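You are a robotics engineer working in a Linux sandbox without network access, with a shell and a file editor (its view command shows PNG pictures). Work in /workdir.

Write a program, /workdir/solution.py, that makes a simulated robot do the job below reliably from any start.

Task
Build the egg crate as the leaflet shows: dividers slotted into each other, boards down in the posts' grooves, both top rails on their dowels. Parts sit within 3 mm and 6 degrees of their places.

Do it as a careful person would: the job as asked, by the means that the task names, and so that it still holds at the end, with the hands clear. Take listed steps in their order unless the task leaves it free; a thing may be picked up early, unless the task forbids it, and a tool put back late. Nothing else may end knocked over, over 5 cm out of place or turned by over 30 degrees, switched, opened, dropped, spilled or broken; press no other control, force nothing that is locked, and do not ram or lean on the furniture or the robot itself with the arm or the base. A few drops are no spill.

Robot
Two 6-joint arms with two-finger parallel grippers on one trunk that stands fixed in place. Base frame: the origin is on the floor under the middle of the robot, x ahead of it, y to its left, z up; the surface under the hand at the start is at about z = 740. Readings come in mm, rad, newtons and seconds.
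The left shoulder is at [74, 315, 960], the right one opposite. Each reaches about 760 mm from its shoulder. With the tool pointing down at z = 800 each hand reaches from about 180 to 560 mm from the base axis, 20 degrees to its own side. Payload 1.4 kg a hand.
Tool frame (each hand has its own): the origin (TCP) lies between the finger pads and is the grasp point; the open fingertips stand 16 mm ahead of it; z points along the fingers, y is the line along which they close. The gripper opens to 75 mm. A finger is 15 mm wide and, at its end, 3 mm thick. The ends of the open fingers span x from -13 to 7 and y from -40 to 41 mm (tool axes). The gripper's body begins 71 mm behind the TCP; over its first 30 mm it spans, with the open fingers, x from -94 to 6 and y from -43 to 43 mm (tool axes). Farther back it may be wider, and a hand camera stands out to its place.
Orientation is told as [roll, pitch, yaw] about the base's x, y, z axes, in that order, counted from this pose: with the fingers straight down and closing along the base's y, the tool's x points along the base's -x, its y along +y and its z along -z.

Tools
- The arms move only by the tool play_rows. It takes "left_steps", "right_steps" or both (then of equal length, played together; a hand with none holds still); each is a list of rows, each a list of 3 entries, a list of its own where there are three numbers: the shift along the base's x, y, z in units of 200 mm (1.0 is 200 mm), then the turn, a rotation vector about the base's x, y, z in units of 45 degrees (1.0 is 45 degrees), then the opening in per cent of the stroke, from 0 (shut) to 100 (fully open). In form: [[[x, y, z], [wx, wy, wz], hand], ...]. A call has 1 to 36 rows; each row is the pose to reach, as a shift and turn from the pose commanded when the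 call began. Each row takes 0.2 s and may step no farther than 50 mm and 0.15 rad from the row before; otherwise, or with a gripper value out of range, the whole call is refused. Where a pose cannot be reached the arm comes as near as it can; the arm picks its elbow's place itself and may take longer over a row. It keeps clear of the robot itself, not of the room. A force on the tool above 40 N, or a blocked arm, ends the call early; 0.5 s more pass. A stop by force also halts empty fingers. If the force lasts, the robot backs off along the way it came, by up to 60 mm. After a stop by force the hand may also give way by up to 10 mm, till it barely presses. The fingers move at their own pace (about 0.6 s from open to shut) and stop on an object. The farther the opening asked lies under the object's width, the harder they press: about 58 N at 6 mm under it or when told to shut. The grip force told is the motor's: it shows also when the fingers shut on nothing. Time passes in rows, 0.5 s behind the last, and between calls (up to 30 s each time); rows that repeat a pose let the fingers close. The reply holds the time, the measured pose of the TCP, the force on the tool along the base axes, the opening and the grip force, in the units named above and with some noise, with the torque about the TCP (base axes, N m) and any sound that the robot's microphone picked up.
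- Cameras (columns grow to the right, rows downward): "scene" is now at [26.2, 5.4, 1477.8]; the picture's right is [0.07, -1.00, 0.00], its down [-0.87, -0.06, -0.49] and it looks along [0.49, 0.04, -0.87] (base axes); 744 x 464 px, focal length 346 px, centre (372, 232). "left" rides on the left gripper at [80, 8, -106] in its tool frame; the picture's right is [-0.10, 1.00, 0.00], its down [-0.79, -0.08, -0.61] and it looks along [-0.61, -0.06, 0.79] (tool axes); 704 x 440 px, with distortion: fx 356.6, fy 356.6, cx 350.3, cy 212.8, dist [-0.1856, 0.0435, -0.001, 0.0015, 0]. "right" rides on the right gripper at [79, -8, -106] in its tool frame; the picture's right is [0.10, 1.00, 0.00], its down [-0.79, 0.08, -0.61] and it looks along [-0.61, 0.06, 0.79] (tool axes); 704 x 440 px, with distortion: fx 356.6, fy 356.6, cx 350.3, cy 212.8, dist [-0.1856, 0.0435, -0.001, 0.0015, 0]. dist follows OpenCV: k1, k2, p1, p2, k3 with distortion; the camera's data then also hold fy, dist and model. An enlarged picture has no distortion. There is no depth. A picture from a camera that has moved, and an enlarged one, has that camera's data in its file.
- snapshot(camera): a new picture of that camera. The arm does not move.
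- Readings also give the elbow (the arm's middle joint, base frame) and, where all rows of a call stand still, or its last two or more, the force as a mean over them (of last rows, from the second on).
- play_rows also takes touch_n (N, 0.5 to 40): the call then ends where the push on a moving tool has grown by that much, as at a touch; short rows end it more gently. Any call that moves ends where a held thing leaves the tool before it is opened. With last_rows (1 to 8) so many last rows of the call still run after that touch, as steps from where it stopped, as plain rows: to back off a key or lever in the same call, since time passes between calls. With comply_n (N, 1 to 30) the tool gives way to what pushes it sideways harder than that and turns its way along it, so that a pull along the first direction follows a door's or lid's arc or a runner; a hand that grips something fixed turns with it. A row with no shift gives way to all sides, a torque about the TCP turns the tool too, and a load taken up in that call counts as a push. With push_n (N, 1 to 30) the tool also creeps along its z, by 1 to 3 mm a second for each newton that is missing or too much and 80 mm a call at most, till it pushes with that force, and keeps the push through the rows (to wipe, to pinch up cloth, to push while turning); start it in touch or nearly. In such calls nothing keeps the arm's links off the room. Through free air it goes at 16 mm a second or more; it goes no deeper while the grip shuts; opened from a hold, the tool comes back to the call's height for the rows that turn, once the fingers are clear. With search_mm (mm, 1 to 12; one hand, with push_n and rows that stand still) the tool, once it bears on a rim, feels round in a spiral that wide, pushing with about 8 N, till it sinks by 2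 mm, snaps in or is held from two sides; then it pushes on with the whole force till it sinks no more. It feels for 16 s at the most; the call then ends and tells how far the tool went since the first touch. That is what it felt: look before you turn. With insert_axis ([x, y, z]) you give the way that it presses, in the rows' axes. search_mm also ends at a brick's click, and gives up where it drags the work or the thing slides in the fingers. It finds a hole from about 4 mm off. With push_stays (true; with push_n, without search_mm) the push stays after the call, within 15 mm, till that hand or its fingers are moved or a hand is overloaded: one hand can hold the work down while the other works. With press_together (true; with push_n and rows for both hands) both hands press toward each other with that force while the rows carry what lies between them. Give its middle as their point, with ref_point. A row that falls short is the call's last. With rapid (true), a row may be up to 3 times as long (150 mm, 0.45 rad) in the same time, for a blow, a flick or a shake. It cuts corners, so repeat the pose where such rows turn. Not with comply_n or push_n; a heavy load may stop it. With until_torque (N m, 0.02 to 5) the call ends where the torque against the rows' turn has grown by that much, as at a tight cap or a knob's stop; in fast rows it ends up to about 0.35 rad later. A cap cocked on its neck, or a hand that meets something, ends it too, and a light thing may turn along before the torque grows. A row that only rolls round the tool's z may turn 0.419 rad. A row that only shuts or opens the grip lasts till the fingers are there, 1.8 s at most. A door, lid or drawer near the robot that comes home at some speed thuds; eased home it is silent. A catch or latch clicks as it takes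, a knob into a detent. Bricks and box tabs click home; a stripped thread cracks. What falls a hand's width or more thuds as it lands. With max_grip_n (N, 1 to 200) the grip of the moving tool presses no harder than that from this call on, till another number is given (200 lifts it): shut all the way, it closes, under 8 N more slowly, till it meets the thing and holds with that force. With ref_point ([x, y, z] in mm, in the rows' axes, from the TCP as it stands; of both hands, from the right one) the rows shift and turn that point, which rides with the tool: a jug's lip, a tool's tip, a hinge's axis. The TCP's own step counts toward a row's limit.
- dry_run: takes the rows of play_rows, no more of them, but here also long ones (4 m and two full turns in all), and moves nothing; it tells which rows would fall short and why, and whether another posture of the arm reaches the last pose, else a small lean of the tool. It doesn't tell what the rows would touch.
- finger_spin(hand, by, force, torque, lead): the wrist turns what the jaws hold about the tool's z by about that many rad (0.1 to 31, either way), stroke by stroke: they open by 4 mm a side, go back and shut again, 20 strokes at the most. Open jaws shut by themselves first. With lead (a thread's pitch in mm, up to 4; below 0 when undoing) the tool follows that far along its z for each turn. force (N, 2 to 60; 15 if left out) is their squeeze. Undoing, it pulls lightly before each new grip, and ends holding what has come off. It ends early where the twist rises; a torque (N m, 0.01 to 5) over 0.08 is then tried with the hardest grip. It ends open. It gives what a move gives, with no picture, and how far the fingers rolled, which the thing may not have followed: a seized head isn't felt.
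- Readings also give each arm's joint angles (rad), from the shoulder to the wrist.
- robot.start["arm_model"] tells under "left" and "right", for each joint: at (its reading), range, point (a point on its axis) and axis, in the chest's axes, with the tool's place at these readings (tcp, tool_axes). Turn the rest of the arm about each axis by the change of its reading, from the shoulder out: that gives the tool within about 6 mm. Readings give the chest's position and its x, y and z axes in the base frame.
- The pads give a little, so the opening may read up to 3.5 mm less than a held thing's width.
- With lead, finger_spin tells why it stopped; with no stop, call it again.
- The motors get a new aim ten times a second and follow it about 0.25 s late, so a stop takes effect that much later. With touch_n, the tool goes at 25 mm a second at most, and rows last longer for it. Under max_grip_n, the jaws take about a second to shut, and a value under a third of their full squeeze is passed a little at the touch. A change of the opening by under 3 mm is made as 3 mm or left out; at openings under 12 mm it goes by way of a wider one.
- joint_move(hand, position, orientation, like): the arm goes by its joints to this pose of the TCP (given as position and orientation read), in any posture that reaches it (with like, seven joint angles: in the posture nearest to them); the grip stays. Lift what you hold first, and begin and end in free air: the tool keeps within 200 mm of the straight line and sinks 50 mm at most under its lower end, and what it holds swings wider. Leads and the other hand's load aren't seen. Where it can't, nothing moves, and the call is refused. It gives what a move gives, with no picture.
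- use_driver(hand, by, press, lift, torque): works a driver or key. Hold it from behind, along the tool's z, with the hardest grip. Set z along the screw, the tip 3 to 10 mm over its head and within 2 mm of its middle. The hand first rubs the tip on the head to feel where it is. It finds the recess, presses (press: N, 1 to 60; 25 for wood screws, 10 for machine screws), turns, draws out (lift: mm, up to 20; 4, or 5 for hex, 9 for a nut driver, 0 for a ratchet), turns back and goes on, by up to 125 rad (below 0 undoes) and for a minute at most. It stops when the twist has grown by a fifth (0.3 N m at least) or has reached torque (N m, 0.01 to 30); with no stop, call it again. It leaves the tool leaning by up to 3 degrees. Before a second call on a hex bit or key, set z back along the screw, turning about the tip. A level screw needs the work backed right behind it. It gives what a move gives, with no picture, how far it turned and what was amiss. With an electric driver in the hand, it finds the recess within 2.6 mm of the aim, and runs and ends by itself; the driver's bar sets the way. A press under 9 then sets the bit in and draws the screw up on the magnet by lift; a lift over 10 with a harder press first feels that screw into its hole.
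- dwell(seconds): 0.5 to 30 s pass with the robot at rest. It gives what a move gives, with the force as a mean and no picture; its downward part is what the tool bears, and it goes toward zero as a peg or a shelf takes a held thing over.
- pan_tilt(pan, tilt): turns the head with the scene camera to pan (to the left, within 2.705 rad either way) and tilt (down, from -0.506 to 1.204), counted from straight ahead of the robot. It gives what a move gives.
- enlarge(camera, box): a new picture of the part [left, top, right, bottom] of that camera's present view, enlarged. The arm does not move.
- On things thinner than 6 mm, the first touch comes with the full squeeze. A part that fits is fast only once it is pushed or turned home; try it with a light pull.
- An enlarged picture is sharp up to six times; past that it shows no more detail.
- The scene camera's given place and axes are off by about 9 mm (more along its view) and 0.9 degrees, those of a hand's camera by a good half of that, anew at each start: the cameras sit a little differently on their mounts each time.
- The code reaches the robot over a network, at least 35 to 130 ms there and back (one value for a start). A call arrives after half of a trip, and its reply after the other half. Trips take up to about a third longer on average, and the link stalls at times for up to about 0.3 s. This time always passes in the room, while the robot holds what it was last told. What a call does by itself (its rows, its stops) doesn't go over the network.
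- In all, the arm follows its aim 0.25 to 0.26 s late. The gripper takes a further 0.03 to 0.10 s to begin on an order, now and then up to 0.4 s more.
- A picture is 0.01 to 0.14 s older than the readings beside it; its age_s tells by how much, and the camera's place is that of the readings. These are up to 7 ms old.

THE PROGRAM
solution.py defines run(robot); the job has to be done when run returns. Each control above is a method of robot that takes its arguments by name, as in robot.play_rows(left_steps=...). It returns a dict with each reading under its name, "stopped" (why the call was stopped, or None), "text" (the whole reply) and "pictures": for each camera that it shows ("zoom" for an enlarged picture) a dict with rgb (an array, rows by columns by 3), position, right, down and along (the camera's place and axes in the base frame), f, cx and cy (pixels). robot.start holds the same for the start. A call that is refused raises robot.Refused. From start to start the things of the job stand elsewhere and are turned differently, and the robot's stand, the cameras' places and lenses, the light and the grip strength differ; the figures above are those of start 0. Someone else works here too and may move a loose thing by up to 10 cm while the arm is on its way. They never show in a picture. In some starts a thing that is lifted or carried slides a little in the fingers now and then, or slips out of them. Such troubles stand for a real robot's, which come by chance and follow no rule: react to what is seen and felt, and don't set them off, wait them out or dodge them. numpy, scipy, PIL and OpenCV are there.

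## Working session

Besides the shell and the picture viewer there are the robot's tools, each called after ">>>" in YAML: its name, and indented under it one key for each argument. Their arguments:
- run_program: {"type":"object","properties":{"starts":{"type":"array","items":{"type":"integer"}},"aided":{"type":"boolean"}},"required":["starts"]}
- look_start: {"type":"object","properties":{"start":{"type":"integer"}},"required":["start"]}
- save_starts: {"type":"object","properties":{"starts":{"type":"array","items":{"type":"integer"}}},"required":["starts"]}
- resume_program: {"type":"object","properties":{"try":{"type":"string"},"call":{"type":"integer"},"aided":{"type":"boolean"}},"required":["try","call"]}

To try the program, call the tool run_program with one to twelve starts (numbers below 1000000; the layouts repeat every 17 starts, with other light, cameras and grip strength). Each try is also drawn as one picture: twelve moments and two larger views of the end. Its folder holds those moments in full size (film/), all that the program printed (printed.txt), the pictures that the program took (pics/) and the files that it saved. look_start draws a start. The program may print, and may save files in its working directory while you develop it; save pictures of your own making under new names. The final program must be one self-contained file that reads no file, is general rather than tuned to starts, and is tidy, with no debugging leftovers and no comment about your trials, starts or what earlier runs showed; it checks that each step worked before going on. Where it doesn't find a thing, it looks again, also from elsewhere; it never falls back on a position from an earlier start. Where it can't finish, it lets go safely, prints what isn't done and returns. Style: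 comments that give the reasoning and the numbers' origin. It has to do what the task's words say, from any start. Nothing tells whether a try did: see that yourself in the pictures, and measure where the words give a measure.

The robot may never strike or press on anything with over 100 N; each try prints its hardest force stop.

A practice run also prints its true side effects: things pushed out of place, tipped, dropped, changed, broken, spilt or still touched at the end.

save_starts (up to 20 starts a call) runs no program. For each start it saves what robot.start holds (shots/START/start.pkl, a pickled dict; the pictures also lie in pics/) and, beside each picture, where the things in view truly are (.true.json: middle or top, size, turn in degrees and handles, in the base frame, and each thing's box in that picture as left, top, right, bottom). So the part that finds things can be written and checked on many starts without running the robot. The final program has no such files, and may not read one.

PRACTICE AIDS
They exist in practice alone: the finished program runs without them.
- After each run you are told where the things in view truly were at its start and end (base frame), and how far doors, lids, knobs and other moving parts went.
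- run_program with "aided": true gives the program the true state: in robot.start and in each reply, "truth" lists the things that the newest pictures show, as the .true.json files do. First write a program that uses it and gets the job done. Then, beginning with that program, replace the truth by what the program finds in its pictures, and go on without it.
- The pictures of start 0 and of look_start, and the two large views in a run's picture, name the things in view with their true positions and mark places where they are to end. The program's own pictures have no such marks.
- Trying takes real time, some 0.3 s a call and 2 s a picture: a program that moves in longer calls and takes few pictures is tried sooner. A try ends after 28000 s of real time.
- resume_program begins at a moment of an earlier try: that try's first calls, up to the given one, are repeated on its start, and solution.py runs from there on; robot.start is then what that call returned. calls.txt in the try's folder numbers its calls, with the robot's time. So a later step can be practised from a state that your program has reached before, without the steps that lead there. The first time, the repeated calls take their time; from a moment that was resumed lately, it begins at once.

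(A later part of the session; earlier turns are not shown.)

```bash
cd /workdir; cat src/70_job*
```

```text
# ----------------------------------------------------------------------------
# The job
# ----------------------------------------------------------------------------
# How far a part may sit off its place within its play: mm along, degrees about its axes.
PLAYS = {LONG: ((1.5, 0.3, 0.1), (0.7, 0.1, 0.2)), CROSS: ((0.7, 0.7, 0.15), (1, 0.15, 0.8)),
         POST: ((0.3, 0.3, 0.15), (0.6, 0.6, 2)), SIDE: ((0.5, 0.4, 0.15), (0.6, 0.1, 0.2)),
         END: ((0.5, 0.4, 0.15), (0.6, 0.1, 0.2)), RAIL: ((0.5, 0.5, 0.15), (0.5, 0.15, 0.3))}
HOVER = 3.5  # above a rim while lining up: the pulses scatter by about 1.5 mm in height


def gauge(frame, points, shift, turn_deg, drift=np.zeros(3)):
    """For Arm.settle: the errors of points and of the turn of a frame on the tool, in its axes and in tolerances.

    drift is the way that the points will go per mm of height, which is then no error."""
    R = frame[:3, :3]
    ways = (np.eye(3) - np.outer(drift * (1, 1, 0), EZ)) @ R.T / np.array(shift)[:, None]
    rows = [np.c_[ways, np.cross(point, ways)] for point in apply(frame, points)]
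    return np.vstack(rows + [np.c_[np.zeros((3, 3)), R.T / np.array(turn_deg)[:, None] / DEG]])


class Job(Planner):
    def __init__(self, robot):
        super().__init__(robot)
        self.ready = self.shaken = False
        self.work_place, self.errand, self.slid = None, None, []
        # A fit or a plan with nothing to go on ends in a ValueError.
        self.troubles = Halt, ValueError, robot.Refused
        self.moves_left = 45  # 15 parts, and two more goes at each

    # -- getting about
    def travel(self, arm, goal, anyhow=False):
        if not arm.in_step:
            arm.synchronise()
        lack, legs = self.route(arm, drawn_in(goal))
        if lack > 15 and not anyhow:
            self.park(arm.partner)
            lack, legs = self.route(arm, drawn_in(goal))
        self.errand = arm, arm.links(goal)[-1]
        if lack > 15 and not anyhow:
            raise Halt(f"the {arm.name} arm has no free way")
        for leg in legs:
            if not arm.follow(leg):
                raise Halt(f"the {arm.name} arm met something on its way")

    def rest_angles(self, arm):
        """Out to the side, where the arm hides nothing from the head; a part is kept over the table."""
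        x, y, from_wall = (420, 440, 190) if arm.held else (230, 520, 155)
        y = min(y * arm.side, self.wall.local[1, 3] - from_wall)
        return arm.solve(tool_pose((x, y, 950), 50 * DEG * arm.side, 0))

    def parked(self, arm):
        return np.abs(arm.q - self.rest_angles(arm)).max() < 6 * DEG

    def park(self, arm):
        """An arm has to get out somehow, so it takes even a narrow way."""
        if not self.parked(arm):
            self.travel(arm, self.rest_angles(arm), anyhow=True)

    def watch(self, arm):
        goal = self.lookout(arm)
        if np.abs(arm.q - goal).max() > 6 * DEG:
            self.travel(arm, goal)
            self.look([self.view(arm), self.view(None, corners(self.floor))], self.floor)

    def prepare(self):
        for arm in self.arms:
            arm.synchronise()
            arm.follow([self.rest_angles(arm)])
        self.find_kit()
        for arm in self.arms:
            # Three unlike poses, high enough for the first 30 mm of error, bring that down to a few.
            for x, y, z, heading, tilt in ((280, 220, 960, -20, 0), (380, 400, 950, -75, 5), (370, 130, 930, 20, 12)):
                self.travel(arm, arm.solve(tool_pose((x, y * arm.side, z), heading * arm.side * DEG, tilt * DEG)))
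                view = self.view(arm)
                if z == 960:
                    self.find_fingers(arm, [self.wide[arm.name], view])
                self.look([view])
            self.park(arm)
        self.ready = True

    def study(self, arm, thing, *more, aside=False):
        """Looks at a thing from a hand and, enlarged, from the head and perhaps from the other hand."""
        points = np.vstack([corners(t, 20) for t in (thing, thing.parent or thing, *more) if t.shape])
        views = [self.view(arm), self.view(None, points)]
        if aside:
            views.append(self.view(arm.partner, points))
        self.look(views, thing, *more)
        return views

    # -- taking hold and letting go
    def grip(self, arm, thing, grasp, standoff=22):
        measure = gauge(np.eye(4), [(0, 0, TIP / 2)], (2, 0.8, 1.2), (1.2, 2, 1))

        def target(back):
            return thing.world @ grasp.take @ pose(-EZ * back)

        arm.open_to(grasp.opening)
        self.travel(arm, arm.solve(target(grasp.depth + standoff)))
        self.study(arm, thing)
        for back in [grasp.depth + short for short in (22, 5) if short < standoff] + [0]:
            arm.glide(target(back))
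            arm.settle(target(back), measure / 2, 4)
            self.study(arm, thing)
        if arm.settle(target(0), measure, 6) > 3:
            self.study(arm, thing)
            if arm.settle(target(0), measure, 8) > 4:
                raise Changed(thing) if thing.fallen else Halt(f"the fingers did not get round the {thing.name}")
        arm.open_to(0)
        # The pads give by up to 3.5 mm.
        if not max(grasp.width - 4.5, 1.2) < arm.width < grasp.width + 3:
            raise Changed(thing) if thing.fallen else Halt(f"the fingers closed to {arm.width} mm on the {thing.name}")

    def seize(self, arm, part, grasp):
        """The pads square a gripped part up; within their plane it stays as it was, and may slide later."""
        offset = twist_between(np.eye(4), inv(arm.hand.world) @ part.world @ grasp.take)
        part.parent, part.place, part.restless, arm.held = arm.hand, None, True, part
        part.local = nudge(np.eye(4), offset * (1, 0, 1, 0, 1, 0)) @ inv(grasp.hold)
        rocking = 0.4 if grasp.width < 30 else 2  # a board that is held by its edges can rock
        part.doubt = doubt((2, 0.5, 2), (rocking, 2, 0.4), grasp.hold)
        part.wander = doubt((2, 0.05, 2), (rocking / 8, 2, 0.05), grasp.hold)

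    def holding(self, arm):
        """The grasp that an arm has by now on its part."""
        hold = inv(arm.held.local)
        return Grasps(hold, hold, *np.array([arm.width, min(round(arm.width) + 1 + 2 * MARGIN, STROKE), 20, 0]))

    def pick(self, move):
        arm, part = move.arm, move.part
        racks = [part.parent] if part.parent else []
        self.grip(arm, part, move.grasp)
        self.seize(arm, part, move.grasp)
        if self.entered(part) is None:
            self.lift(arm, 24)
        views = self.study(arm, part, *racks)
        if part.fallen:
            self.turn_to_fit(part, views)

    def let_go(self, arm):
        arm.play([arm.q] * 2)
        arm.held = None
        arm.open_to(arm.width + 1 + 2 * MARGIN)

    def withdraw(self, arm, way=42):
        arm.follow(drawn_in(arm.line(arm.hand.world, arm.hand.world @ pose(-EZ * way))), 60)

    def put_down(self, arm, spot):
        """Lays the held part on the table."""
        part = arm.held
        self.travel(arm, arm.solve(shifted(spot, EZ * 16) @ inv(part.local)))
        self.study(arm, part)
        self.lower(arm, part, shifted(spot, -EZ))
        arm.play([arm.q] * 2)
        part.rest_on_table()
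        self.let_go(arm)
        self.withdraw(arm)
        self.study(arm, part)

    def set_aside(self, arm):
        self.put_down(arm, self.lay_aside(arm.held, [(0, Move(arm, arm.held, self.holding(arm)))]).place)

    def clear_away(self, part, swept=()):
        move = self.lay_aside(part, self.pickings(part), swept)
        self.park(move.arm.partner)
        self.pick(move)
        self.put_down(move.arm, move.place)

    def hand_over(self, move):
        taker, giver, part = move.arm, move.arm.partner, move.part
        self.park(taker)
        self.travel(giver, giver.solve(move.place @ inv(part.local)))
        self.study(giver, part)
        self.grip(taker, part, move.grasp, HANDOVER_WAY - move.grasp.depth)
        giver.held = None
        self.seize(taker, part, move.grasp)
        self.let_go(giver)
        self.withdraw(giver, HANDOVER_WAY)
        views = self.study(taker, part, aside=True)
        if part.fallen:
            self.turn_to_fit(part, views)

    # -- sliding the floor or a stand
    def drag(self, arm, thing, path):
        """Draws the gripped thing along a path, about 25 mm at a time, and looks where it has got to."""
        hold, lag = inv(thing.world) @ arm.hand.world, np.zeros(6)
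        rim = apply(inv(thing.world), corners(thing))
        for i, goal in enumerate(path):
            if i + 1 < len(path) and np.abs(apply(goal, rim) - corners(thing)).max() < 20:
                continue
            aims = arm.line(arm.hand.world, goal @ hold)
            # About 3 N overcome the table's friction; a light lift keeps the hand from adding to it.
            pull = 3 * unit((goal @ hold - arm.hand.world)[:3, 3] * (1, 1, 0)) + EZ
            if not arm.follow(aims, 50, arm.pressing(pull, arm.hand.world[:3, 3]) + lag):
                raise Halt(f"the {thing.name} sticks")
            lag = np.clip(lag + 0.5 * (aims[-1] - arm.q), -3 * DEG, 3 * DEG)
            T = arm.hand.world @ inv(hold)
            thing.local, thing.doubt = flat(*T[:2, 3], thing.local[2, 3], yaw_of(T)), sliding(4, 3)
            self.study(arm, thing)
            if np.abs(apply(goal, rim) - corners(thing)).max() > 30:
                raise Halt(f"the {thing.name} does not follow")

    def slide(self, thing, path):
        for part in self.in_the_way(thing, path):
            self.clear_away(part, [Frame(T, t.shape) for t in self.family(thing)
                                   for T in path[::2] @ inv(thing.world) @ t.world])
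        while len(path) > 1:
            arm, grasp, count = self.handle(thing, path)
            if count < 2:
                raise Halt(f"the {thing.name} cannot be slid any farther")
            self.park(arm.partner)
            self.grip(arm, thing, grasp)
            self.drag(arm, thing, path[1:count])
            self.let_go(arm)
            self.withdraw(arm)
            self.study(arm, thing)
            path = path[count - 1:]

    # -- putting a part in
    def rims(self, kind, place, height):
        """How far the parts that guide a part's two ends are off their places at a height, along and across."""
        mates = [t for t in self.things if t.kind is MATES[kind] and t.place is not None]
        offsets = np.zeros((2, 2))
        for i, end in enumerate((-SPAN[kind], SPAN[kind]) if mates else ()):
            point = apply(place, (end, 0, min(height, SLOT_END) if kind is CROSS else height))
            mate = min(mates, key=lambda t: np.linalg.norm(t.place[:2, 3] - point[:2]))
            offsets[i] = (apply(mate.local @ inv(mate.place), point) - point) @ place[:3, :2]
        return offsets

    def opening(self, kind, place, gate):
        """A gate over a place, in the room, shifted and turned with the parts that form its rim."""
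        along, across = np.clip(self.rims(kind, place, gate.height), -gate.follows, gate.follows).T
        yaw = (across[1] - across[0]) / (2 * SPAN[kind])
        return self.floor.world @ place @ flat(along[gate.ends].mean(), across.mean(), 0, yaw) @ gate.pose

    def way_in(self, part, place):
        """The gates as things stand. Long dividers that lean unlike each other are caught one by one.

        A slot binds on a divider that leans 11 degrees against it, so the end over the one that leans more
        outwards dips first. It draws that one parallel to the other, and levels out if that leans outwards too."""
        if part.kind is not CROSS or self.tied():
            return gates(part.kind)
        lean = self.rims(CROSS, place, SLOT_END)[:, 0]
        outward, above = lean * (-1, 1), self.heights(part, self.floor.world @ place) - SLOT_END
        caught = above < -2
        low = (outward - 0.3 * above + 20 * caught).argmax()
        level = np.ptp(lean) < 2.4 and (caught.sum() != 1 or outward[1 - low] > 2)
        return gates(CROSS, 0 if level else 2 * low - 1, abs(lean.mean()) > 1)

    def heights(self, part, goal):
        """How far the two guided points of a part are above where a pose has them."""
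        ends = np.outer((-1, 1), EX * SPAN[part.kind])
        return (apply(part.world, ends) - apply(goal, ends))[:, 2]

    def passed(self, part, place, gate, depth, tries=0):
        """Whether the part is so far past a rim, or stands on the floor, where a divider has to be in its place too."""
        goal = self.opening(part.kind, place, gate)
        heights = self.heights(part, goal)[gate.ends]
        if gate.height:
            return heights.max() < -depth
        off = twist_between(goal, part.world)
        stray = {LONG: abs(off[0]) / 2, CROSS: abs(off[1]) + abs(off[5]) * CLIP_Y}.get(part.kind, 0)
        # What a stiff hold keeps from the last millimetres drops home when it is let go.
        extra = (0, 0.2, 0.6, 2.5, 2.5)[tries]
        return heights.mean() < 1.2 + extra and heights.max() < 2 + extra and stray < 0.9 + 0.2 * tries

    def hover(self, arm, part, goal, gate):
        """The tool's pose just above a gate from which the shoulder's pitch alone takes the part through it.

        Joints break free at different moments, so a straight start strays by more than the chamfers take.
        Also gives the measure for settling there, and the part's rise per radian of that pitch."""
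        q = arm.solve(shifted(goal, -EZ * 0.7) @ inv(part.local))
        swing = point_slopes(arm.links(q), goal[:3, 3])[0, :, 1]
        ends = np.outer((-1, 1), EX * SPAN[part.kind]) - EZ * TENON * (part.kind is POST)
        measure = gauge(part.local, ends, (*gate.slack, 1.3), (1.2, 1.5, 1.2), goal[:3, :3].T @ swing / swing[2])
        return arm.links(q + np.eye(6)[1] * (HOVER + 0.7) / swing[2])[-1], measure, swing[2]

    def lower(self, arm, part, goal, force=4.0):
        """Takes the held part down to a pose in short steps, pushing where its guides hold it back."""
        for _ in range(8):
            start = self.heights(part, goal).mean()
            if start < 2:
                break
            step = shifted(goal, EZ * max(start - 16, 0) * (start > 20))
            arm.glide(step @ inv(part.local), 40)
            if self.heights(part, step).mean() > 3:
                arm.glide(step @ inv(part.local), 40, push=arm.pressing(-EZ * force, part.world[:3, 3]))
                arm.play([arm.q])
            if start - self.heights(part, goal).mean() < 1:
                break

    def press(self, arm, part, force):
        arm.play([arm.q + arm.pressing(-EZ * force, part.world[:3, 3])] * 2 + [arm.q])

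    def swing(self, arm, part, goal, rise, depth):
        """Pitches the shoulder till the part is so far past a gate."""
        for _ in range(3):
            left = self.heights(part, goal).mean() + depth
            if left > 1:
                arm.pulse(-np.eye(6)[1] * left / rise)

    def thread(self, arm, part, place):
        """Looks, and deals with the first gate that the part has not passed. Tells whether it got through all."""
        tries, stage, patience, strained = [0] * len(gates(part.kind)), 0, 0, 0
        while max(tries) < 4 and strained < 2:
            self.study(arm, part, self.floor, aside=True)
            way = self.way_in(part, place)
            while stage and not self.passed(part, place, way[stage - 1], 0.3):
                stage -= 1
            while self.passed(part, place, way[stage], 2, tries[stage]):
                stage += 1
                if stage == len(way):
                    return True
            gate = way[stage]
            goal = self.opening(part.kind, place, gate)
            off = twist_between(goal, part.world)
            if (stage or off[2] < 0) and (np.abs(off[:2]).max() > 9 or np.abs(off[3:]).max() > 13 * DEG):
                return False
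            if gate.slack is None:
                # Its guides take it home.
                self.lower(arm, part, goal, 3 + 2 * tries[stage])
                self.press(arm, part, 7 + 2 * tries[stage])
                tries[stage] += 1
                continue
            if not patience:
                # After two misses the pictures are not trusted to the half millimetre.
                dither = self.rng.normal(size=2) * 0.8 * (tries[stage] > 1)
            # The post that a board lies against gives way by up to 4 mm, so each new go leans on it farther.
            along = 0.8 * tries[stage] * np.sign(gate.pose[0, 3]) or dither[0]
            above, measure, rise = self.hover(arm, part, goal @ pose((along, dither[1], 0)), gate)
            miss = twist_between(above, arm.hand.world)
            if np.abs(measure @ miss).max() > 1.15 + 0.2 * patience:
                if np.linalg.norm(miss[:3]) > 5:
                    self.lower(arm, part, shifted(above @ part.local, EZ * 4))
                    arm.glide(shifted(above, EZ * 1.5), 40)
                patience += 1
                strained += arm.settle(above, measure) > 3 or patience > 5
                continue
            self.swing(arm, part, goal, rise, 3 if gate.height else 0.5)
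            if gate.height or tries[stage]:
                self.lower(arm, part, shifted(goal, -EZ * (4.5 if gate.height else 2)), 3 + tries[stage])
            tries[stage], patience, strained = tries[stage] + 1, 0, 0
        return False

    def lift(self, arm, height):
        """Straight up, in short steps: long ones stray enough to take the neighbours along."""
        start = arm.hand.world
        for z in np.linspace(0, height, int(height / 13) + 2)[1:]:
            arm.follow(drawn_in(arm.line(arm.hand.world, shifted(start, EZ * z))), 40)

    def insert(self, arm, part, place):
        """Up to three goes from above; a part that others rest on is only pushed down, never drawn out."""
        kind = part.kind
        buried = any(t.place is not None and LEAFLET.index(t.kind) > LEAFLET.index(kind) for t in self.things)
        for _ in range(3):
            start = shifted(self.opening(kind, place, gates(kind)[0]), EZ * 18)
            if self.entered(part) is None:
                self.travel(arm, arm.solve(start @ inv(part.local)))
            if self.thread(arm, part, place) or buried and self.entered(part) is not None:
                return
            self.lift(arm, max(-self.heights(part, start).min() - 6, 5))
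            self.study(arm, part, self.floor, aside=True)
        raise Halt(f"the {part.name} does not go in")

    def seat(self, part):
        """Counts a part as built in if it sits well inside the task's 3 mm and 6 degrees of a place."""
        place = self.entered(part)
        if place is not None:
            goal = self.floor.world @ place
            off = twist_between(goal, part.world)
            off[3] *= self.tied() or part.kind is not LONG
            if np.linalg.norm(off[:3]) < 2.5 and np.linalg.norm(off[3:]) < 4.5 * DEG and self.heights(part, goal).max() < 3:
                part.attach(self.floor)
                part.place, part.fallen = place, False
        for placed in (t for t in self.things if t.place is not None):
            placed.restless = placed.kind is LONG and not self.tied()
            tipping = doubt(0, (5 * placed.restless, 0, 0), pose(EZ * 3.5))
            placed.doubt = placed.wander = doubt(*PLAYS[placed.kind]) + tipping

    def release(self, arm, part):
        """Lets go of a part in its place, and sees whether it stays."""
        arm.play([arm.q] * 2)
        part.attach(self.floor)
        part.doubt = part.wander = doubt(0.8, (5 if part.kind is LONG else 1, 0.7, 0.7))
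        self.let_go(arm)
        self.study(arm, part, self.floor, aside=True)
        self.withdraw(arm)
        views = self.study(arm, part, self.floor, aside=True)
        if part.kind is POST and part.fallen:
            self.turn_to_fit(part, views, upright=True)
        self.seat(part)

    def deliver(self, arm, planned=None):
        """Builds in the held part, or passes it to the other hand if it cannot be built in as it is held."""
        part, place = arm.held, self.entered(arm.held)
        if place is None:
            grasp = self.holding(arm)
            places, costs = self.deliveries(arm, part, grasp[None], lenient=True)
            costs = costs[:, 0] + oddness(part.kind, grasp.hold) - [3 * np.array_equal(p, planned) for p in places]
            if costs.min() > HANDOVER_COST:
                cost, move = self.handover(arm, part, grasp)
                if cost < min(costs.min(), NEVER):
                    return self.hand_over(move)
            if costs.min() > 40:
                return self.set_aside(arm)
            place = places[costs.argmin()]
        self.watch(arm.partner)
        self.insert(arm, part, place)
        self.release(arm, part)

    # -- the whole
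    def advance(self, kind):
        """Does the next thing that is needed to build in a part of this kind."""
        for arm in self.arms:
            if arm.held:
                return self.deliver(arm) if arm.held.kind is kind else self.set_aside(arm)
        for part in self.family(self.floor)[1:]:
            if part.kind is not kind and part.place is None and self.entered(part) is None:
                return self.clear_away(part)
        parts = [t for t in self.loose(kind) if t.fallen or t.parent is self.floor][:1] or self.loose(kind)
        move, stand = self.next_move(parts), parts[0].parent
        if move is None and stand and stand.kind in RACKS[:2] and all(stand is not s for s, _ in self.slid):
            path = self.stand_slide(stand)
            if path is not None:
                self.slid.append((stand, path))
                return self.slide(stand, path)
        move = move or self.fetch(parts[0])
        if move is None:
            self.work_place = None
            raise Halt(f"no {kind.name} is in reach")
        self.watch(move.arm.partner)
        self.pick(move)
        self.deliver(move.arm, move.place)

    def slide_back(self):
        stand, path = self.slid[-1]
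        away = np.linalg.norm((path - stand.world)[:, :2, 3], axis=1)
        # If someone else has moved it since, it stays where they put it.
        if away.min() < 30:
            self.slide(stand, path[:away.argmin() + 1][::-1])
        self.slid.pop()

    def inspect(self):
        """With the hands clear, measures every part afresh from three sides."""
        for arm in self.arms:
            self.watch(arm)
        parts = self.family(self.floor)[1:]
        views = [self.view(arm, corners(self.floor, 40)) for arm in (None, *self.arms)]
        for part in parts:
            # A long divider can slide along its clips while most of its edges still fit.
            part.restless = part.kind is LONG
            part.doubt, part.wander = doubt(0.7, 0.8), doubt((0.7 + 10 * part.restless, 0.7, 0.7), 0.8)
        self.look(views, self.floor)
        for part in parts:
            part.place = None
        for part in sorted(parts, key=lambda t: LEAFLET.index(t.kind)):
            count, share = support(self.marks, part)
            if count > 30 and share < 0.3:
                self.lose(part)
            else:
                self.seat(part)
        self.shaken = False

    def undone(self):
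        return [kind for kind in LEAFLET if self.vacant(kind)]

    def build(self):
        while self.moves_left:
            self.moves_left -= 1
            while self.missing:
                self.find_fallen(self.missing[0])
            if self.work_place is None or np.abs(corners(self.floor) - self.work_place).max() > 40:
                path = self.floor_slide()
                # With no good place for it, the floor stays, and the parts are handed over as needed.
                if path is not None:
                    self.slide(self.floor, path)
                self.work_place = corners(self.floor)
            if self.shaken:
                self.inspect()
            elif self.undone():
                self.advance(self.undone()[0])
            elif self.slid:
                self.slide_back()
            else:
                self.inspect()
                if not self.undone():
                    return

    # -- after trouble
    def get_clear(self):
        """Brings both hands out of the work; only a part that is truly held stays in the fingers."""
        reply = self.robot.dwell(seconds=1.0)
        for arm in self.arms:
            arm.read(reply)
            if arm.has_lost():
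                self.lose(arm.held)
                arm.held = None
        for arm in sorted(self.arms, key=lambda a: a.held is not None):
            if not arm.in_step:
                arm.synchronise()
            if arm.held is None and arm.grip == 0:
                self.let_go(arm)
            if arm.held is None and self.gaps(arm, arm.q[None])[0] < 20:
                self.withdraw(arm)
            elif arm.held and self.entered(arm.held) is not None:
                self.lift(arm, ENTRY[arm.held.kind] + 5)
        for arm in sorted(self.arms, key=lambda a: a.held is not None):
            self.park(arm)

    def recover(self, trouble):
        self.errand[0].mishaps.append(self.errand[1])
        self.shaken = len(self.family(self.floor)) > 1
        self.get_clear()
        for arm in self.arms:
            # A wrong fit may have spoilt the estimate of the arm's errors, so it is trusted less.
            arm.doubt += FIRST_DOUBT / 20
            if arm.held:
                arm.held.doubt = arm.held.doubt + 20 * arm.held.wander
                self.study(arm, arm.held)
        self.take_stock(getattr(trouble, "thing", None))

    def bears_out(self, part, views, loose, least):
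        """Fits a missing part's edges, and tells whether so large a share of them shows."""
        screens = self.things + [part, self.trunk]
        self.turn_to_fit(part, views)
        hunt(views, [part], screens, part, loose, self.rng)
        count, share = support(fit(views, [part], screens, {part: loose}, (2, 1))[0])
        return count > 40 and share > least

    def find_fallen(self, part):
        """Looks for a missing part from the head, and then with a hand from one side after another."""
        kind, last, chart = part.kind, part.world, height_chart(self.things)
        for arm in self.arms:
            self.park(arm)
        clues = [self.clues(self.view(), kind)]
        for reach in (80, 80, 160, 300):
            spot = (locate(kind, clues, chart, last, reach, self.rng)[0] @ kind.middle)[:3, 3]
            views = [self.view(None, spot + box_points(np.full(3, -110), np.full(3, 110), 1e3) * (1, 1, 0.3))]
            clues.append(self.clues(views[0], kind))
            part.local, score = locate(kind, [clues[0], clues[-1]], chart, last, reach, self.rng)
            # On the open table one view is enough, and a hand would see nothing there to tell its own place by.
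            if score > 1 and part.over_table()[3] < 9:
                part.rest_on_table()
                if self.bears_out(part, views, part.doubt, 0.65):
                    break
            arm, goal = self.overlook(spot, [c.view.camera.world[:3, 2] for c in clues])
            arm.open_to(STROKE)
            self.travel(arm, goal)
            views.append(self.view(arm))
            with suppress(Changed):
                self.look(views[::-1])
            views[1].camera = Frame(arm.camera.world)
            clues.append(self.clues(views[1], kind))
            part.local, score = locate(kind, clues[1:], chart, last, reach, self.rng)
            if score > 0.5 and self.bears_out(part, views, doubt(1.5, 1.5, kind.middle), 0.5):
                break
            self.park(arm)
        else:
            part.local = last
            raise Halt(f"the {part.name} could not be found")
        self.adopt(part)
        self.seat(part)

    def abandon(self, arm):
        """Lays a held part aside or, failing that, lowers it where it is till it touches, and lets go."""
        if arm.held:
            with suppress(*self.troubles):
                self.set_aside(arm)
        if arm.held:
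            with suppress(*self.troubles):
                down = shifted(arm.hand.world, EZ * (TABLE - corners(arm.held)[:, 2].min()))
                arm.play(drawn_in(arm.line(arm.hand.world, down)), touch_n=15)
            self.let_go(arm)
            self.withdraw(arm)

    def finish(self):
        """Lets go of whatever is still held, takes the hands away and tells what is left."""
        for step in (self.get_clear, *[partial(self.abandon, arm) for arm in self.arms], self.get_clear):
            with suppress(*self.troubles):
                step()
        left = [f"{len(self.vacant(kind))} {kind.name}" for kind in self.undone()]
        print("Not built in: " + ", ".join(left) if left else "The crate is built.")


def run(robot):
    job, trouble = Job(robot), None
    for _ in range(14):
        try:
            if not job.ready:
                job.prepare()
            elif trouble:
                job.recover(trouble)
            job.build()
            break
        except job.troubles as why:
            print("Trouble:", why)
            trouble = why
    job.finish()
```

```bash
cd /workdir; cat src/50_bench.py; cat src/37_fallen.py; cat src/35_finding.py
```

```text
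# ----------------------------------------------------------------------------
# What is where: the arms, the cameras and the things, kept up to date from pictures
# ----------------------------------------------------------------------------
class Changed(Halt):
    """The pictures don't show a thing where it was."""

    def __init__(self, thing=None):
        super().__init__(f"the {thing.name} is not where it was" if thing else "things have moved")
        self.thing = thing


def corners(thing, margin=0.0):
    boxes = thing.shape.boxes
    return apply(thing.world, box_points(boxes[:, 0].min(0) - margin, boxes[:, 1].max(0) + margin, 1e3))


def outline_balls(thing, step=10):
    """Points on the edges of a thing's box, in its own axes, as balls of no size."""
    boxes = thing.shape.boxes
    return np.pad(box_points(boxes[:, 0].min(0), boxes[:, 1].max(0), step), ((0, 0), (0, 1)))


class Bench:
    def __init__(self, robot):
        self.robot, self.rng = robot, np.random.default_rng(0)
        self.left, self.right = self.arms = Arm(robot, "left"), Arm(robot, "right")
        self.left.partner, self.right.partner = self.right, self.left
        self.things, self.missing, self.marks = [], [], []
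        self.floor = self.head = self.open_table = None
        self.wide = {arm.name: View(robot.start["pictures"][arm.name], arm.camera) for arm in self.arms}
        # The plate that carries the arms may overhang the table.
        self.trunk = Frame(np.eye(4), Shape().solid((-300, -520, 800), (175, 520, 865)))
        # A wall runs along the table's left end; an arm may hide that end in this first picture.
        picture = robot.start["pictures"]["scene"]
        self.wall = Frame(pose(EY * max(Survey(View(picture, Frame(given_pose(picture)))).left_end(), 590)),
                          Shape().solid((-300, 0, 0), (1000, 300, 2000)))

    def family(self, thing):
        return [t for t in self.things if t.rides_on(thing)]

    def strangers(self, *frames):
        return [t for t in self.things if not any(t.rides_on(frame) for frame in frames)]

    def obstacles(self, *frames):
        return self.strangers(*frames) + [self.trunk, self.wall]

    # -- pictures
    def view(self, arm=None, points=None):
        """A picture from a hand or the head, enlarged on the points if there are any, the arms masked."""
        name, camera = (arm.name, arm.camera) if arm else ("scene", self.head)
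        if points is None:
            picture = self.robot.snapshot(camera=name)["pictures"][name]
        else:
            size, uv = self.wide[name].size, self.wide[name].project(points)
            half = np.clip((np.ptp(uv, axis=0) / size).max(), 1 / 6, 0.98) * size / 2
            centre = np.clip((uv.min(0) + uv.max(0)) / 2, half + 1, size - half - 1)
            box = np.r_[centre - half, centre + half].round(1).tolist()
            picture = self.robot.enlarge(camera=name, box=box)["pictures"]["zoom"]
        view = View(picture, camera)
        self.mask(view)
        return view

    def close_up(self, thing):
        return self.view(None, np.vstack([corners(t, 15) for t in self.family(thing)]))

    def mask(self, view):
        view.cover(np.zeros_like(view.blind))
        for arm in self.arms:
            frames, own = arm.links(arm.q), view.camera is arm.camera
            lumps = [apply(frames[6], finger_corners(arm.width, side, rows))
                     for side in (-1, 1) for rows in ([0, 1], [1, 2], [2, 3, 4, 5])]
            lumps += [apply(frames[link], points) for link, points in (COVERS[:1] if own else COVERS)]
            margin = 1.2 if own else 2 + np.sqrt(np.trace(arm.hand_doubt()[:3, :3]))
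            for lump in lumps:
                local = apply(inv(view.camera.world), lump)
                local = local[local[:, 2] > 20]
                if len(local) > 2:
                    hull = cv2.convexHull(view.pixels(local).round().astype(np.int32))
                    cv2.fillConvexPoly(view.blind, hull, 1)
                    cv2.polylines(view.blind, [hull], True, 1, int(2 * margin * view.f[0] / local[:, 2].mean()) + 1)

    def look(self, views, *wanted):
        """Fits the hands and the things to the views. The wanted things have to show, each near where it was."""
        shown = [t for t in self.things if any(view.faces(corners(t, 20)) for view in views)]
        screens = shown + [self.trunk]
        arms = [arm for arm in self.arms if arm.held or any(view.camera is arm.camera for view in views)]
        free = {arm.hand: arm.hand_doubt() for arm in arms}
        for thing in shown:
            if thing in wanted or thing.parent is self.floor and self.floor in wanted:
                free[thing] = thing.doubt + thing.wander
            elif thing.parent is None:
                free[thing] = thing.doubt + thing.wander / (1 if any(t.rides_on(thing) for t in wanted) else 25)
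        before = {frame: frame.local for frame in free}
        means = {frame: local if getattr(frame, "place", None) is None else frame.place for frame, local in before.items()}
        widened = dict.fromkeys(free, 1)
        standing = [t for t in shown if not any(t.rides_on(arm.hand) for arm in arms)]
        for arm in arms:
            hunt([view for view in views if view.camera is arm.camera], standing, screens, arm.hand, free[arm.hand],
                 self.rng)
        self.marks, doubts = fit(views, shown, screens, free, (3, 1.5, 1), means)
        # What fits badly or is restless is sought farther afield, and stays there if it fits better.
        # A big miss is never put down to a hand: it is far more likely that a thing has moved.
        for widen in (1, 12):
            found = False
            for frame in sorted((f for f in free if widen == 1 or f in shown), key=lambda f: f.parent is not None):
                count, share = support(self.marks, frame)
                if count > 15 and (share < (0.72 if widen == 1 else 0.6 if frame in wanted else 0.45)
                                   or widen == 1 and frame in shown and frame.restless):
                    loose = (free[frame] + (doubt(2, 0.5) if frame not in shown else frame.wander)) * widen
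                    if self.seek(views, shown, screens, frame, loose):
                        found, widened[frame] = True, 4 * widen
                        means[frame] = frame.local
            if found:
                self.marks, doubts = fit(views, shown, screens, {f: C * widened[f] for f, C in free.items()},
                                         (2, 1), means)
        missing = [t for t in wanted if not self.shows(t)]
        if missing or any(len(m.uv) > 60 and support([m])[1] < 0.35 for m in self.marks if m.view is views[0]):
            for frame in free:
                frame.local = before[frame]
            raise Changed(*missing[:1])
        for arm in arms:
            arm.learn(doubts[arm.hand])
        for thing in shown:
            if thing in free and thing.place is None:
                thing.doubt = doubts[thing]

    def seek(self, views, shown, screens, frame, loose):
        """Tries a frame all over its covariance; tells whether it has found a clearly better pose."""
        start = frame.local
        own = [view for view in views if view.camera.rides_on(frame)]
        bodies = [t for t in shown if t.rides_on(frame) != bool(own)]
        views = own or views
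        old = merit(fit(views, bodies, screens, {frame: loose}, (1,))[0], frame)
        frame.local = start
        hunt(views, bodies, screens, frame, loose, self.rng, tries=800)
        marks, _ = fit(views, bodies, screens, {frame: loose}, (2, 1))
        if merit(marks, frame) > old + 3 + 0.03 * support(marks, frame)[0]:
            return True
        frame.local = start
        return False

    def shows(self, thing):
        count, share = support(self.marks, thing)
        return count >= 15 and share > 0.45

    # -- the first look round
    def find_kit(self):
        """Finds the floor, the racks with their parts and the rails, and the head camera's true place."""
        for pan, tilt in ((0, 0.98), (0.12, 0.9), (-0.12, 1.06)):
            self.robot.pan_tilt(pan=pan, tilt=tilt)
            self.robot.dwell(seconds=0.5)
            picture = self.robot.snapshot(camera="scene")["pictures"]["scene"]
            self.head, self.things = Frame(given_pose(picture)), []
            wide = self.wide["scene"] = View(picture, self.head)
            self.mask(wide)
            survey, found = Survey(wide), []
            for kind in [FLOOR, *RACKS, RAIL, RAIL]:
                thing = Thing(kind, flat(0, 0, FLOOR_TOP if kind is FLOOR else TABLE))
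                family = [thing] + [Thing(stocked, local, thing) for stocked, local in kind.stock]
                for part in family[1:]:
                    # A post has little play in its block; a board can slide and lean in its ribs.
                    part.doubt = doubt((0.5, 0.5, 0.1), (0.5, 0.5, 2)) if part.kind is POST else doubt(
                        (2, 0.4, 0.1), (2, 0.1, 0.3))
                    part.wander = part.doubt / 2
                found.append(search(survey, thing, family, self.things, self.rng))
                self.things += family
            if all(found):
                break
        else:
            raise Halt("the kit could not be found")
        self.floor = self.things[0]
        tops = [t for t in self.things if t.parent is None]
        views = [self.close_up(top) for top in tops[:4]]
        # The known sizes and the level table give the camera's height and lean.
        free = {self.head: doubt(10, 1), **{t: sliding(30, 5) for t in tops}}
        fit([wide], self.things, self.things, free, (2, 1))
        fit([wide] + views, self.things, self.things, free, (4, 2, 1))
        # The block looks the same either way round, but its posts' grooves don't.
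        block, *posts = self.family(tops[3])
        block.local = max((block.local, block.local @ flat(0, 0, 0, np.pi)),
                          key=lambda local: sum(self.evidence(block, views, local, post) for post in posts))
        self.marks, _ = fit([wide] + views, self.things, self.things, free, (1.5, 1))
        survey = Survey(wide)
        self.open_table, self.wall.local = survey.open_table(self.things), pose(EY * max(survey.left_end(), 590))

    def evidence(self, frame, views, local, part):
        """How many more of a part's edge points show than chance would give, were a frame at this pose."""
        start, frame.local = frame.local, local
        marks = [m for m in (Marks(view, [part], self.things, pitch=3) for view in views) if len(m.uv)]
        for m in marks:
            m.search(3)
        count, share = support(marks)
        frame.local = start
        return count * (share - 0.55)

    def turn_to_fit(self, part, views, upright=False):
        """Colour doesn't tell which way grooves and slots face; the edges do. What has neither is taken as upright."""
        start, ways = part.local, part.kind.alike()
        if upright or part.kind in (SIDE, END, RAIL):
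            top = max((part.world @ turn)[2, 2] for turn in ways)
            ways = [turn for turn in ways if (part.world @ turn)[2, 2] > top - 1e-6]
        # In its socket a post shows only one groove, and chance may then favour a wrong turn by a dozen points.
        trust = 12 if upright else 3
        part.local = start @ max(ways, key=lambda turn: self.evidence(part, views, start @ turn, part)
                                 + trust * np.allclose(turn, np.eye(4)))
        # Its covariances count in its own axes.
        carry = carrying(inv(part.local) @ start)
        part.doubt, part.wander = carry @ part.doubt @ carry.T, carry @ part.wander @ carry.T

    def find_fingers(self, arm, views):
        """The camera sits some millimetres off its given place on the hand; the fingers' outline tells where."""
        fingers = Frame(np.eye(4), fingers_shape(arm.width), arm.hand)
        loose, given = doubt((4, 4, 7), 0.1), arm.camera.local
        for view in views:
            view.cover(np.zeros_like(view.blind))
        hunt(views, [fingers], [], arm.camera, loose, self.rng)
        marks, _ = fit(views, [fingers], [], {arm.camera: loose}, (3, 1.5, 1), {arm.camera: given})
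        for view in views:
            self.mask(view)
        return support(marks)[1]

    # -- looking round again
    def lose(self, part):
        part.attach(None)
        part.place, part.fallen = None, True
        self.things.remove(part)
        self.missing.append(part)

    def confirm(self, thing):
        with suppress(Changed):
            self.look([self.close_up(thing)], thing)
            return True
        return False

    def take_stock(self, suspect):
        """Finds again what has been moved on the table. Parts that don't show, and a suspect one, go missing."""
        survey = Survey(self.view())
        for top in [t for t in self.things if t.parent is None]:
            family, before = self.family(top), top.local
            if not self.confirm(top):
                top.doubt = sliding(3, 1.5, before)
                if not (search(survey, top, family, self.strangers(top), self.rng) and self.confirm(top)):
                    top.local = before
                    if top.kind in LEAFLET:
                        self.lose(top)
                    continue
                suspect = None if suspect in family else suspect
            for part in (t for t in family if t.kind in LEAFLET):
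                count, share = support(self.marks, part)
                if part is suspect or count > 30 and share < 0.3:
                    self.lose(part)

    def clues(self, view, kind):
        return Clues(view, kind, self.things, [self.trunk], self.open_table)

    def adopt(self, part):
        """Takes a fallen part, as found, back among the things; it rides on what it lies on."""
        self.missing.remove(part)
        self.things.append(part)
        part.restless = False
        part.doubt, part.wander = doubt(2, 2, part.kind.middle), doubt(0.7, 0.7, part.kind.middle)
        if part.over_table()[3] < 3.5:
            part.rest_on_table()
        elif part.over_table()[0] > 4:
            middle = (part.world @ part.kind.middle)[:3, 3]
            for top in (t for t in self.things if t.kind not in LEAFLET):
                if (np.abs(apply(inv(top.world), middle)) < top.shape.boxes[0, 1])[:2].all():
                    part.attach(top)
# ----------------------------------------------------------------------------
# Finding a part that has fallen: it may lie any way round, on or between the other things
# ----------------------------------------------------------------------------
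def first_hits(view, pixels, bodies):
    """How far along the view each pixel meets a body or else the table, which body (or -1), and where."""
    T = view.camera.world
    rays = view.rays(pixels) @ T[:3, :3].T
    depth, owner = (TABLE - T[2, 3]) / np.minimum(rays[:, 2], -1e-3), np.full(len(rays), -1)
< truncated lines 277-282 >
...p.maximum(*t).min(0)
            hit = (enter < leave) & (enter > 0) & (enter < depth)
            depth[hit], owner[hit] = enter[hit], i
    return depth, owner, T[:3, 3] + rays * depth[:, None]


def height_chart(bodies):
    """The height of the highest thing over each cell of the table."""
    chart = np.full((len(GRID_X), len(GRID_Y)), TABLE, np.float32)
    boxes = [apply(body.world, box_points(*box, 1e3)) for body in bodies for box in body.shape.boxes]
    for points in sorted(boxes, key=lambda points: points[:, 2].max()):
        cells = ((points[:, 1::-1] - (GRID_Y[0], GRID_X[0])) / CELL).round().astype(np.int32)
        cv2.fillConvexPoly(chart, cv2.convexHull(cells), float(points[:, 2].max()))
    return chart


@cache
def box_faces(kind):
    """Points on the faces of a part's main box, about its middle, with their normals and shares of the broadest face."""
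    rows = []
    for axis, side in product(range(3), (-1, 1)):
        ticks = [((np.arange(n) + 0.5) / n - 0.5) * extent for extent in kind.size for n in [min(int(extent / 14) + 1, 8)]]
        ticks[axis] = [side * kind.size[axis] / 2]
        points = list(product(*ticks))
        rows += [(*p, *side * np.eye(3)[axis], kind.size.min() / kind.size[axis] / len(points)) for p in points]
    return np.array(rows, np.float32)


class Clues:
    """What a view shows beyond the known things: a part's colour where another should be, and edges of nothing known."""

    def __init__(self, view, kind, known, screens, open_table):
        self.view, self.kind = view, kind
        pixels = np.stack(np.meshgrid(*(np.arange(0, n, 2.0) for n in view.size)), -1)
        depth, owner, spots = (a.reshape(*pixels.shape[:2], -1).squeeze() for a in first_hits(view, pixels, known + screens))
        clear = view.inside(pixels, 0)
        table = clear & (owner < 0) & (on_grid(open_table, spots) > 0)
        shares = {name: share[::2, ::2] for name, share in colour_shares(view, pixels[table if table.any() else clear])[0].items()}
        self.gain = (shares[kind.colour] - shares["table"]) * table
        for i, thing in enumerate(known):
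            self.gain += (shares[kind.colour] - shares[thing.kind.colour or "dark"]) * (owner == i)
        self.depth = np.where(clear, depth, 0)
        explained = np.zeros_like(view.blind)
        u, v = Marks(view, known, known + screens, pitch=2).uv.round().astype(int).T
        explained[v, u] = 1
        foreign = cv2.resize(((owner < 0) & ~table | (owner >= len(known))).astype(np.uint8), view.size)
        self.distances = edge_distances(view, view.blind | foreign | cv2.dilate(explained, np.ones((5, 5))))
        outline = Shape().block(-kind.size / 2, kind.size / 2).samples
        self.outline = outline[outline[:, 13] % int(kind.size.max() / 14) == 0].astype(np.float32)

    def score(self, poses, blur):
        """For poses of the main box's middle; about 1 each for a whole face of its colour and for all its edges."""
        to_camera = (inv(self.view.camera.world) @ poses).astype(np.float32)
        R, t = to_camera[:, :3, :3].transpose(0, 2, 1), to_camera[:, None, :3, 3]
        sight = unit(-t @ to_camera[:, :3, :3])[:, 0]

        def shown(points):
            local = points @ R + t
            uv = self.view.pixels(local)
            u, v = np.moveaxis(np.clip(uv, 0, self.view.size - 2).round().astype(int), -1, 0)
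            return uv, u, v, (np.abs(uv - np.stack([u, v], -1)).max(-1) < 1) & (local[..., 2] < self.depth[v // 2, u // 2] + 8)

        faces = box_faces(self.kind)
        _, u, v, seen = shown(faces[:, :3])
        colour = (self.gain[v // 2, u // 2] * seen * np.maximum(sight @ faces[:, 3:6].T, 0)) @ faces[:, 6]
        uv, u, v, seen = shown(self.outline[:, :3])
        seen &= np.maximum(sight @ self.outline[:, 6:9].T, sight @ self.outline[:, 9:12].T) > 0
        along = self.view.pixels((self.outline[:, :3] + self.outline[:, 3:6]) @ R + t) - uv
        way = np.round(np.arctan2(-along[..., 0], along[..., 1]) * 8 / np.pi).astype(int) % 8
        width = np.maximum(blur * self.view.f[0] / np.abs(t[..., 2]), 1.2)
        near = 1 / (1 + (self.distances[way, v, u] / width) ** 2)
        return colour + 2 * ((near - 0.25) * seen).mean(1)


def locate(kind, clues, chart, last, reach, rng, count=40000):
    """The pose that explains the clues best, and its score. last is where the part was, reach how far it may have got.

    Tumbled poses are let down on the chart of heights; the best of them then climb in ever smaller steps."""
    middle, hull = last @ kind.middle, box_faces(kind)[:, :3]
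    broad = SQUARE_TURNS[np.abs(SQUARE_TURNS[:, 2, kind.size.argmin()]).argmax()]
    tilts = rng.normal(size=(count, 3)) * (1, 1, 0) * rng.choice((0.01, 0.15, 0.4, 1.0), (count, 1))
    turn = Rotation.from_rotvec(tilts) * Rotation.from_rotvec(np.outer(rng.uniform(0, 2 * np.pi, count), EZ))
    poses = np.tile(middle, (count, 1, 1))
    poses[:, :3, :3] = turn.as_matrix() @ broad
    poses[:, :2, 3] += rng.normal(size=(count, 2)) * reach

    def lowest(poses):
        """How far each pose is above the things under it, and above the table."""
        points = hull @ poses[:, :3, :3].transpose(0, 2, 1) + poses[:, None, :3, 3]
        return (points[..., 2] - on_grid(chart, points)).min(1), points[..., 2].min(1) - TABLE

    def stirred(poses, step):
        out = poses.copy()
        size = step * rng.uniform(0.2, 1.3, (len(poses), 1)) * (rng.random((len(poses), 6)) < 0.6)
        twists = rng.normal(size=(len(poses), 6)) * size
        # A turn about each axis moves the farthest corner by about a step.
        out[:, :3, :3] = poses[:, :3, :3] @ Rotation.from_rotvec(
            twists[:, 3:] * 2 / np.maximum(np.roll(kind.size, 1), np.roll(kind.size, 2))).as_matrix()
        out[:, :3, 3] += np.einsum("nij,nj->ni", poses[:, :3, :3], twists[:, :3])
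        return out

    def worth(poses, blur):
        scores = np.concatenate([sum(c.score(some, blur) for c in clues) for some in np.array_split(poses, len(poses) // 4000 + 1)])
        over, above = lowest(poses)
        return scores - 0.02 * (np.maximum(over - 6, 0) + 3 * np.maximum(-above - 1, 0))

    # Some have dropped straight down, and some have slipped in between the things.
    poses[:count // 8] = stirred(np.tile(middle, (count // 8, 1, 1)), 10)
    over, above = lowest(poses)
    poses[:, 2, 3] -= over + (above - over) * np.clip(rng.uniform(-2, 1.5, count), 0, 1)
    poses[0] = middle
    for blur, seeds in ((8, 300), (8, 300), (6, 200), (5, 120), (4, 80), (3, 50), (2, 30), (1.5, 20), (1, 12), (0.7, 8)):
        poses = poses[np.argsort(-worth(poses, blur))[:seeds]]
        for _ in range(3):
            family = np.concatenate([poses, stirred(np.tile(poses, (3000 // seeds, 1, 1)), 1.5 * blur)])
            scores = worth(family, blur).reshape(-1, seeds)
            poses = family[scores.argmax(0) * seeds + np.arange(seeds)]
    scores = scores.max(0)
    return poses[scores.argmax()] @ inv(kind.middle), scores.max()
# ----------------------------------------------------------------------------
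# Finding things anywhere on the table: colour proposes, edges decide
# ----------------------------------------------------------------------------
# Mean and spread of log(red/green), log(blue/green) and log(green), each less the table's own
# figure, which takes out the light and the camera's cast.
COLOURS = {"table": ((0.0, 0.0, -0.1), (0.05, 0.12, 0.45)),
           "pale": ((0.22, 0.08, 0.45), (0.05, 0.08, 0.17)),
           "wood": ((0.31, -0.12, 0.2), (0.09, 0.22, 0.35)),
           "orange": ((0.48, -0.12, 0.03), (0.1, 0.2, 0.22)),
           "brown": ((0.8, -0.95, -0.95), (0.18, 0.38, 0.5)),
           "red": ((1.2, -0.2, -1.0), (0.36, 0.32, 0.6)),
           "dark": ((0.35, 0.05, -1.6), (0.25, 0.3, 0.6))}
CELL = 5.0
GRID_X, GRID_Y = np.arange(60, 900, CELL), np.arange(-800, 800, CELL)  # all that the arms can reach


def grid_points(z):
    x, y = np.meshgrid(GRID_X, GRID_Y, indexing="ij")
    return np.stack([x, y, np.full_like(x, z)], -1)


def on_grid(chart, points):
    i = np.clip(((points[..., 0] - GRID_X[0]) / CELL).round().astype(int), 0, len(GRID_X) - 1)
    j = np.clip(((points[..., 1] - GRID_Y[0]) / CELL).round().astype(int), 0, len(GRID_Y) - 1)
    return chart[i, j]


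def colour_shares(view, table):
    """How likely each pixel is to show each colour, and its tint. Of the pixels in table, most show the table."""
    log = np.log(cv2.GaussianBlur(view.rgb.astype(np.float32), (0, 0), 0.7) + 6)
    tint = np.dstack([log[..., 0] - log[..., 1], log[..., 2] - log[..., 1], log[..., 1]])
    # The green table is the least red thing there.
    sample = view.read(tint, table)
    greenness = -2 * sample[:, 0] - sample[:, 1]
    tint -= np.median(sample[greenness >= np.quantile(greenness, 0.6)], 0)
    odds = {name: (1 + (((tint - mean) / sd) ** 2).sum(2) / 8) ** -5 / np.prod(sd) ** 0.5
            for name, (mean, sd) in COLOURS.items()}
    total = sum(odds.values()) + 0.02
    share = {name: (value / total).astype(np.float32) for name, value in odds.items()}
    # Pale, wood and orange shade into each other with the light, and any colour beats the table's.
    alike = {"pale": share["wood"], "wood": share["pale"], "orange": share["wood"] + share["brown"]}
    shares = {name: 0.75 * (share[name] + 0.5 * alike.get(name, 0)) + 0.25 * (1 - share["table"]) for name in COLOURS}
    return {**shares, "table": share["table"]}, tint


class Survey:
    """The colours in a wide picture, laid out on level grids."""

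    def __init__(self, view):
        self.view, self.levels = view, {}
        ahead = grid_points(TABLE)[(GRID_X > 300) & (GRID_X < 700)][:, np.abs(GRID_Y) < 480].reshape(-1, 3)
        self.shares, tint = colour_shares(view, view.project(ahead))
        green = cv2.morphologyEx((self.level("table", TABLE) > 0.5).astype(np.uint8), cv2.MORPH_OPEN, np.ones((3, 3)))
        # The kit may cut the table's face into several patches.
        _, labels, stats, _ = cv2.connectedComponentsWithStats(green)
        areas = np.r_[0, stats[1:, cv2.CC_STAT_AREA]]
        patches = (areas > areas.max() / 12)[labels].astype(np.uint8)
        self.top = cv2.fillConvexPoly(np.zeros_like(green), cv2.convexHull(cv2.findNonZero(patches)), 1)
        self.bright = (tint[..., 2] > 0.05) * (1 - self.shares["table"])

    def level(self, colour, z):
        if (colour, z) not in self.levels:
            uv = self.view.project(grid_points(z))
            self.levels[colour, z] = self.view.read(self.shares[colour], uv) * self.view.inside(uv, 0)
        return self.levels[colour, z]

    def left_end(self):
        return GRID_Y[self.top.any(0)].max()

    def open_table(self, things):
        """How far each cell is from the table's edge and from what isn't kit and too bright for a shadow."""
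        points = grid_points(TABLE + 0.5)
        kit = hidden(self.view.camera.world[:3, 3], points.reshape(-1, 3), things, inset=-12).reshape(self.top.shape)
        foreign = (self.view.read(self.bright, self.view.project(points)) > 0.5) & ~kit
        foreign = cv2.morphologyEx(foreign.astype(np.uint8), cv2.MORPH_OPEN, np.ones((5, 5)))
        foreign = cv2.morphologyEx(foreign, cv2.MORPH_CLOSE, np.ones((15, 15)))
        return cv2.distanceTransform(self.top & (1 - foreign), cv2.DIST_L2, 3) * CELL

    def proposals(self, thing, family, known, count):
        """Poses, slid and turned from the thing's own, at which the family's colours fit best."""
        base = flat(*thing.world[:2, 3], 0)
        taken = {}
        probes = []
        for part in family:
            if part.kind.colour:
                for (x, y, z), weight in colour_probes(part.kind, inv(base) @ part.world):
                    z = 4 * round(z / 4)
                    if z not in taken:
                        points = grid_points(z).reshape(-1, 3)
                        taken[z] = hidden(self.view.camera.world[:3, 3], points, known).reshape(self.top.shape)
                    chart = np.where(taken[z], np.float32(0.25), self.level(part.kind.colour, z))
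                    probes.append((x, y, weight * np.pad(chart, 40)))
        yaws = np.arange(0, 360, 5) * DEG
        scores = np.zeros((len(yaws), *self.top.shape), np.float32)
        for score, yaw in zip(scores, yaws):
            for x, y, chart in probes:
                i = 40 + round((x * np.cos(yaw) - y * np.sin(yaw)) / CELL)
                j = 40 + round((x * np.sin(yaw) + y * np.cos(yaw)) / CELL)
                score += chart[i:i + len(GRID_X), j:j + len(GRID_Y)]
        scores *= self.top
        found = []
        for _ in range(count):
            k, i, j = np.unravel_index(scores.argmax(), scores.shape)
            found.append((flat(GRID_X[i], GRID_Y[j], 0, yaws[k]) @ inv(base) @ thing.world, scores[k, i, j]))
            same = np.abs(wrap(yaws - yaws[k], np.pi)) < 17 * DEG
            scores[same, max(i - 4, 0):i + 5, max(j - 4, 0):j + 5] = 0
        return found


def colour_probes(kind, T):
    """Points that show a part's colour (weights that sum to 1) and points just beside it that don't."""
    size, middle = np.where(kind.size, kind.size, 8), kind.middle[:3, 3]
    up = np.abs(T[2, :3]).argmax()
    steps = [((np.arange(n) + 0.5) / n - 0.5) * extent for extent in size for n in [int(np.clip(extent / 22, 1, 7))]]
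    # Only the upper part of an upright board shows behind its neighbour.
    depths = [7, 22, 37] if kind is POST and up == 2 else [min(7, size[up] / 2)]
    steps[up] = np.sign(T[2, up]) * (size[up] / 2 - np.array(depths))
    inner = np.stack(np.meshgrid(*steps), -1).reshape(-1, 3)
    outer = []
    for axis in range(3):
        if axis != up and size[axis] > 20:
            for side in (-1, 1):
                beside = list(steps)
                beside[axis] = [side * (size[axis] / 2 + 12)]
                outer.append(np.stack(np.meshgrid(*beside), -1).reshape(-1, 3))
    return ([(p, 1 / len(inner)) for p in apply(T, inner + middle)]
            + [(p, -0.8 / len(outer) / len(edge)) for edge in outer for p in apply(T, edge + middle)])


def search(survey, thing, family, known, rng, count=4):
    """Puts a thing, with its family, where it fits the pictures best. Tells whether enough of its edges show."""
    results = []
    for proposal, score in survey.proposals(thing, family, known, count):
        if results and score < 0.6 * results[0][3]:
            break
        thing.local = proposal
        loose = sliding(7, 3.5, proposal)
        hunt([survey.view], family, known + family, thing, loose, rng, tries=600)
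        marks, _ = fit([survey.view], family, known + family, {thing: loose}, widths=(2, 1))
        results.append((merit(marks, thing), support(marks, thing)[1], thing.local, score))
    _, share, thing.local, _ = max(results, key=lambda result: result[0])
    # A rail's few edges fit many things; most of a rack's are dark on dark.
    return share > (0.7 if thing.kind is RAIL else 0.42)
```

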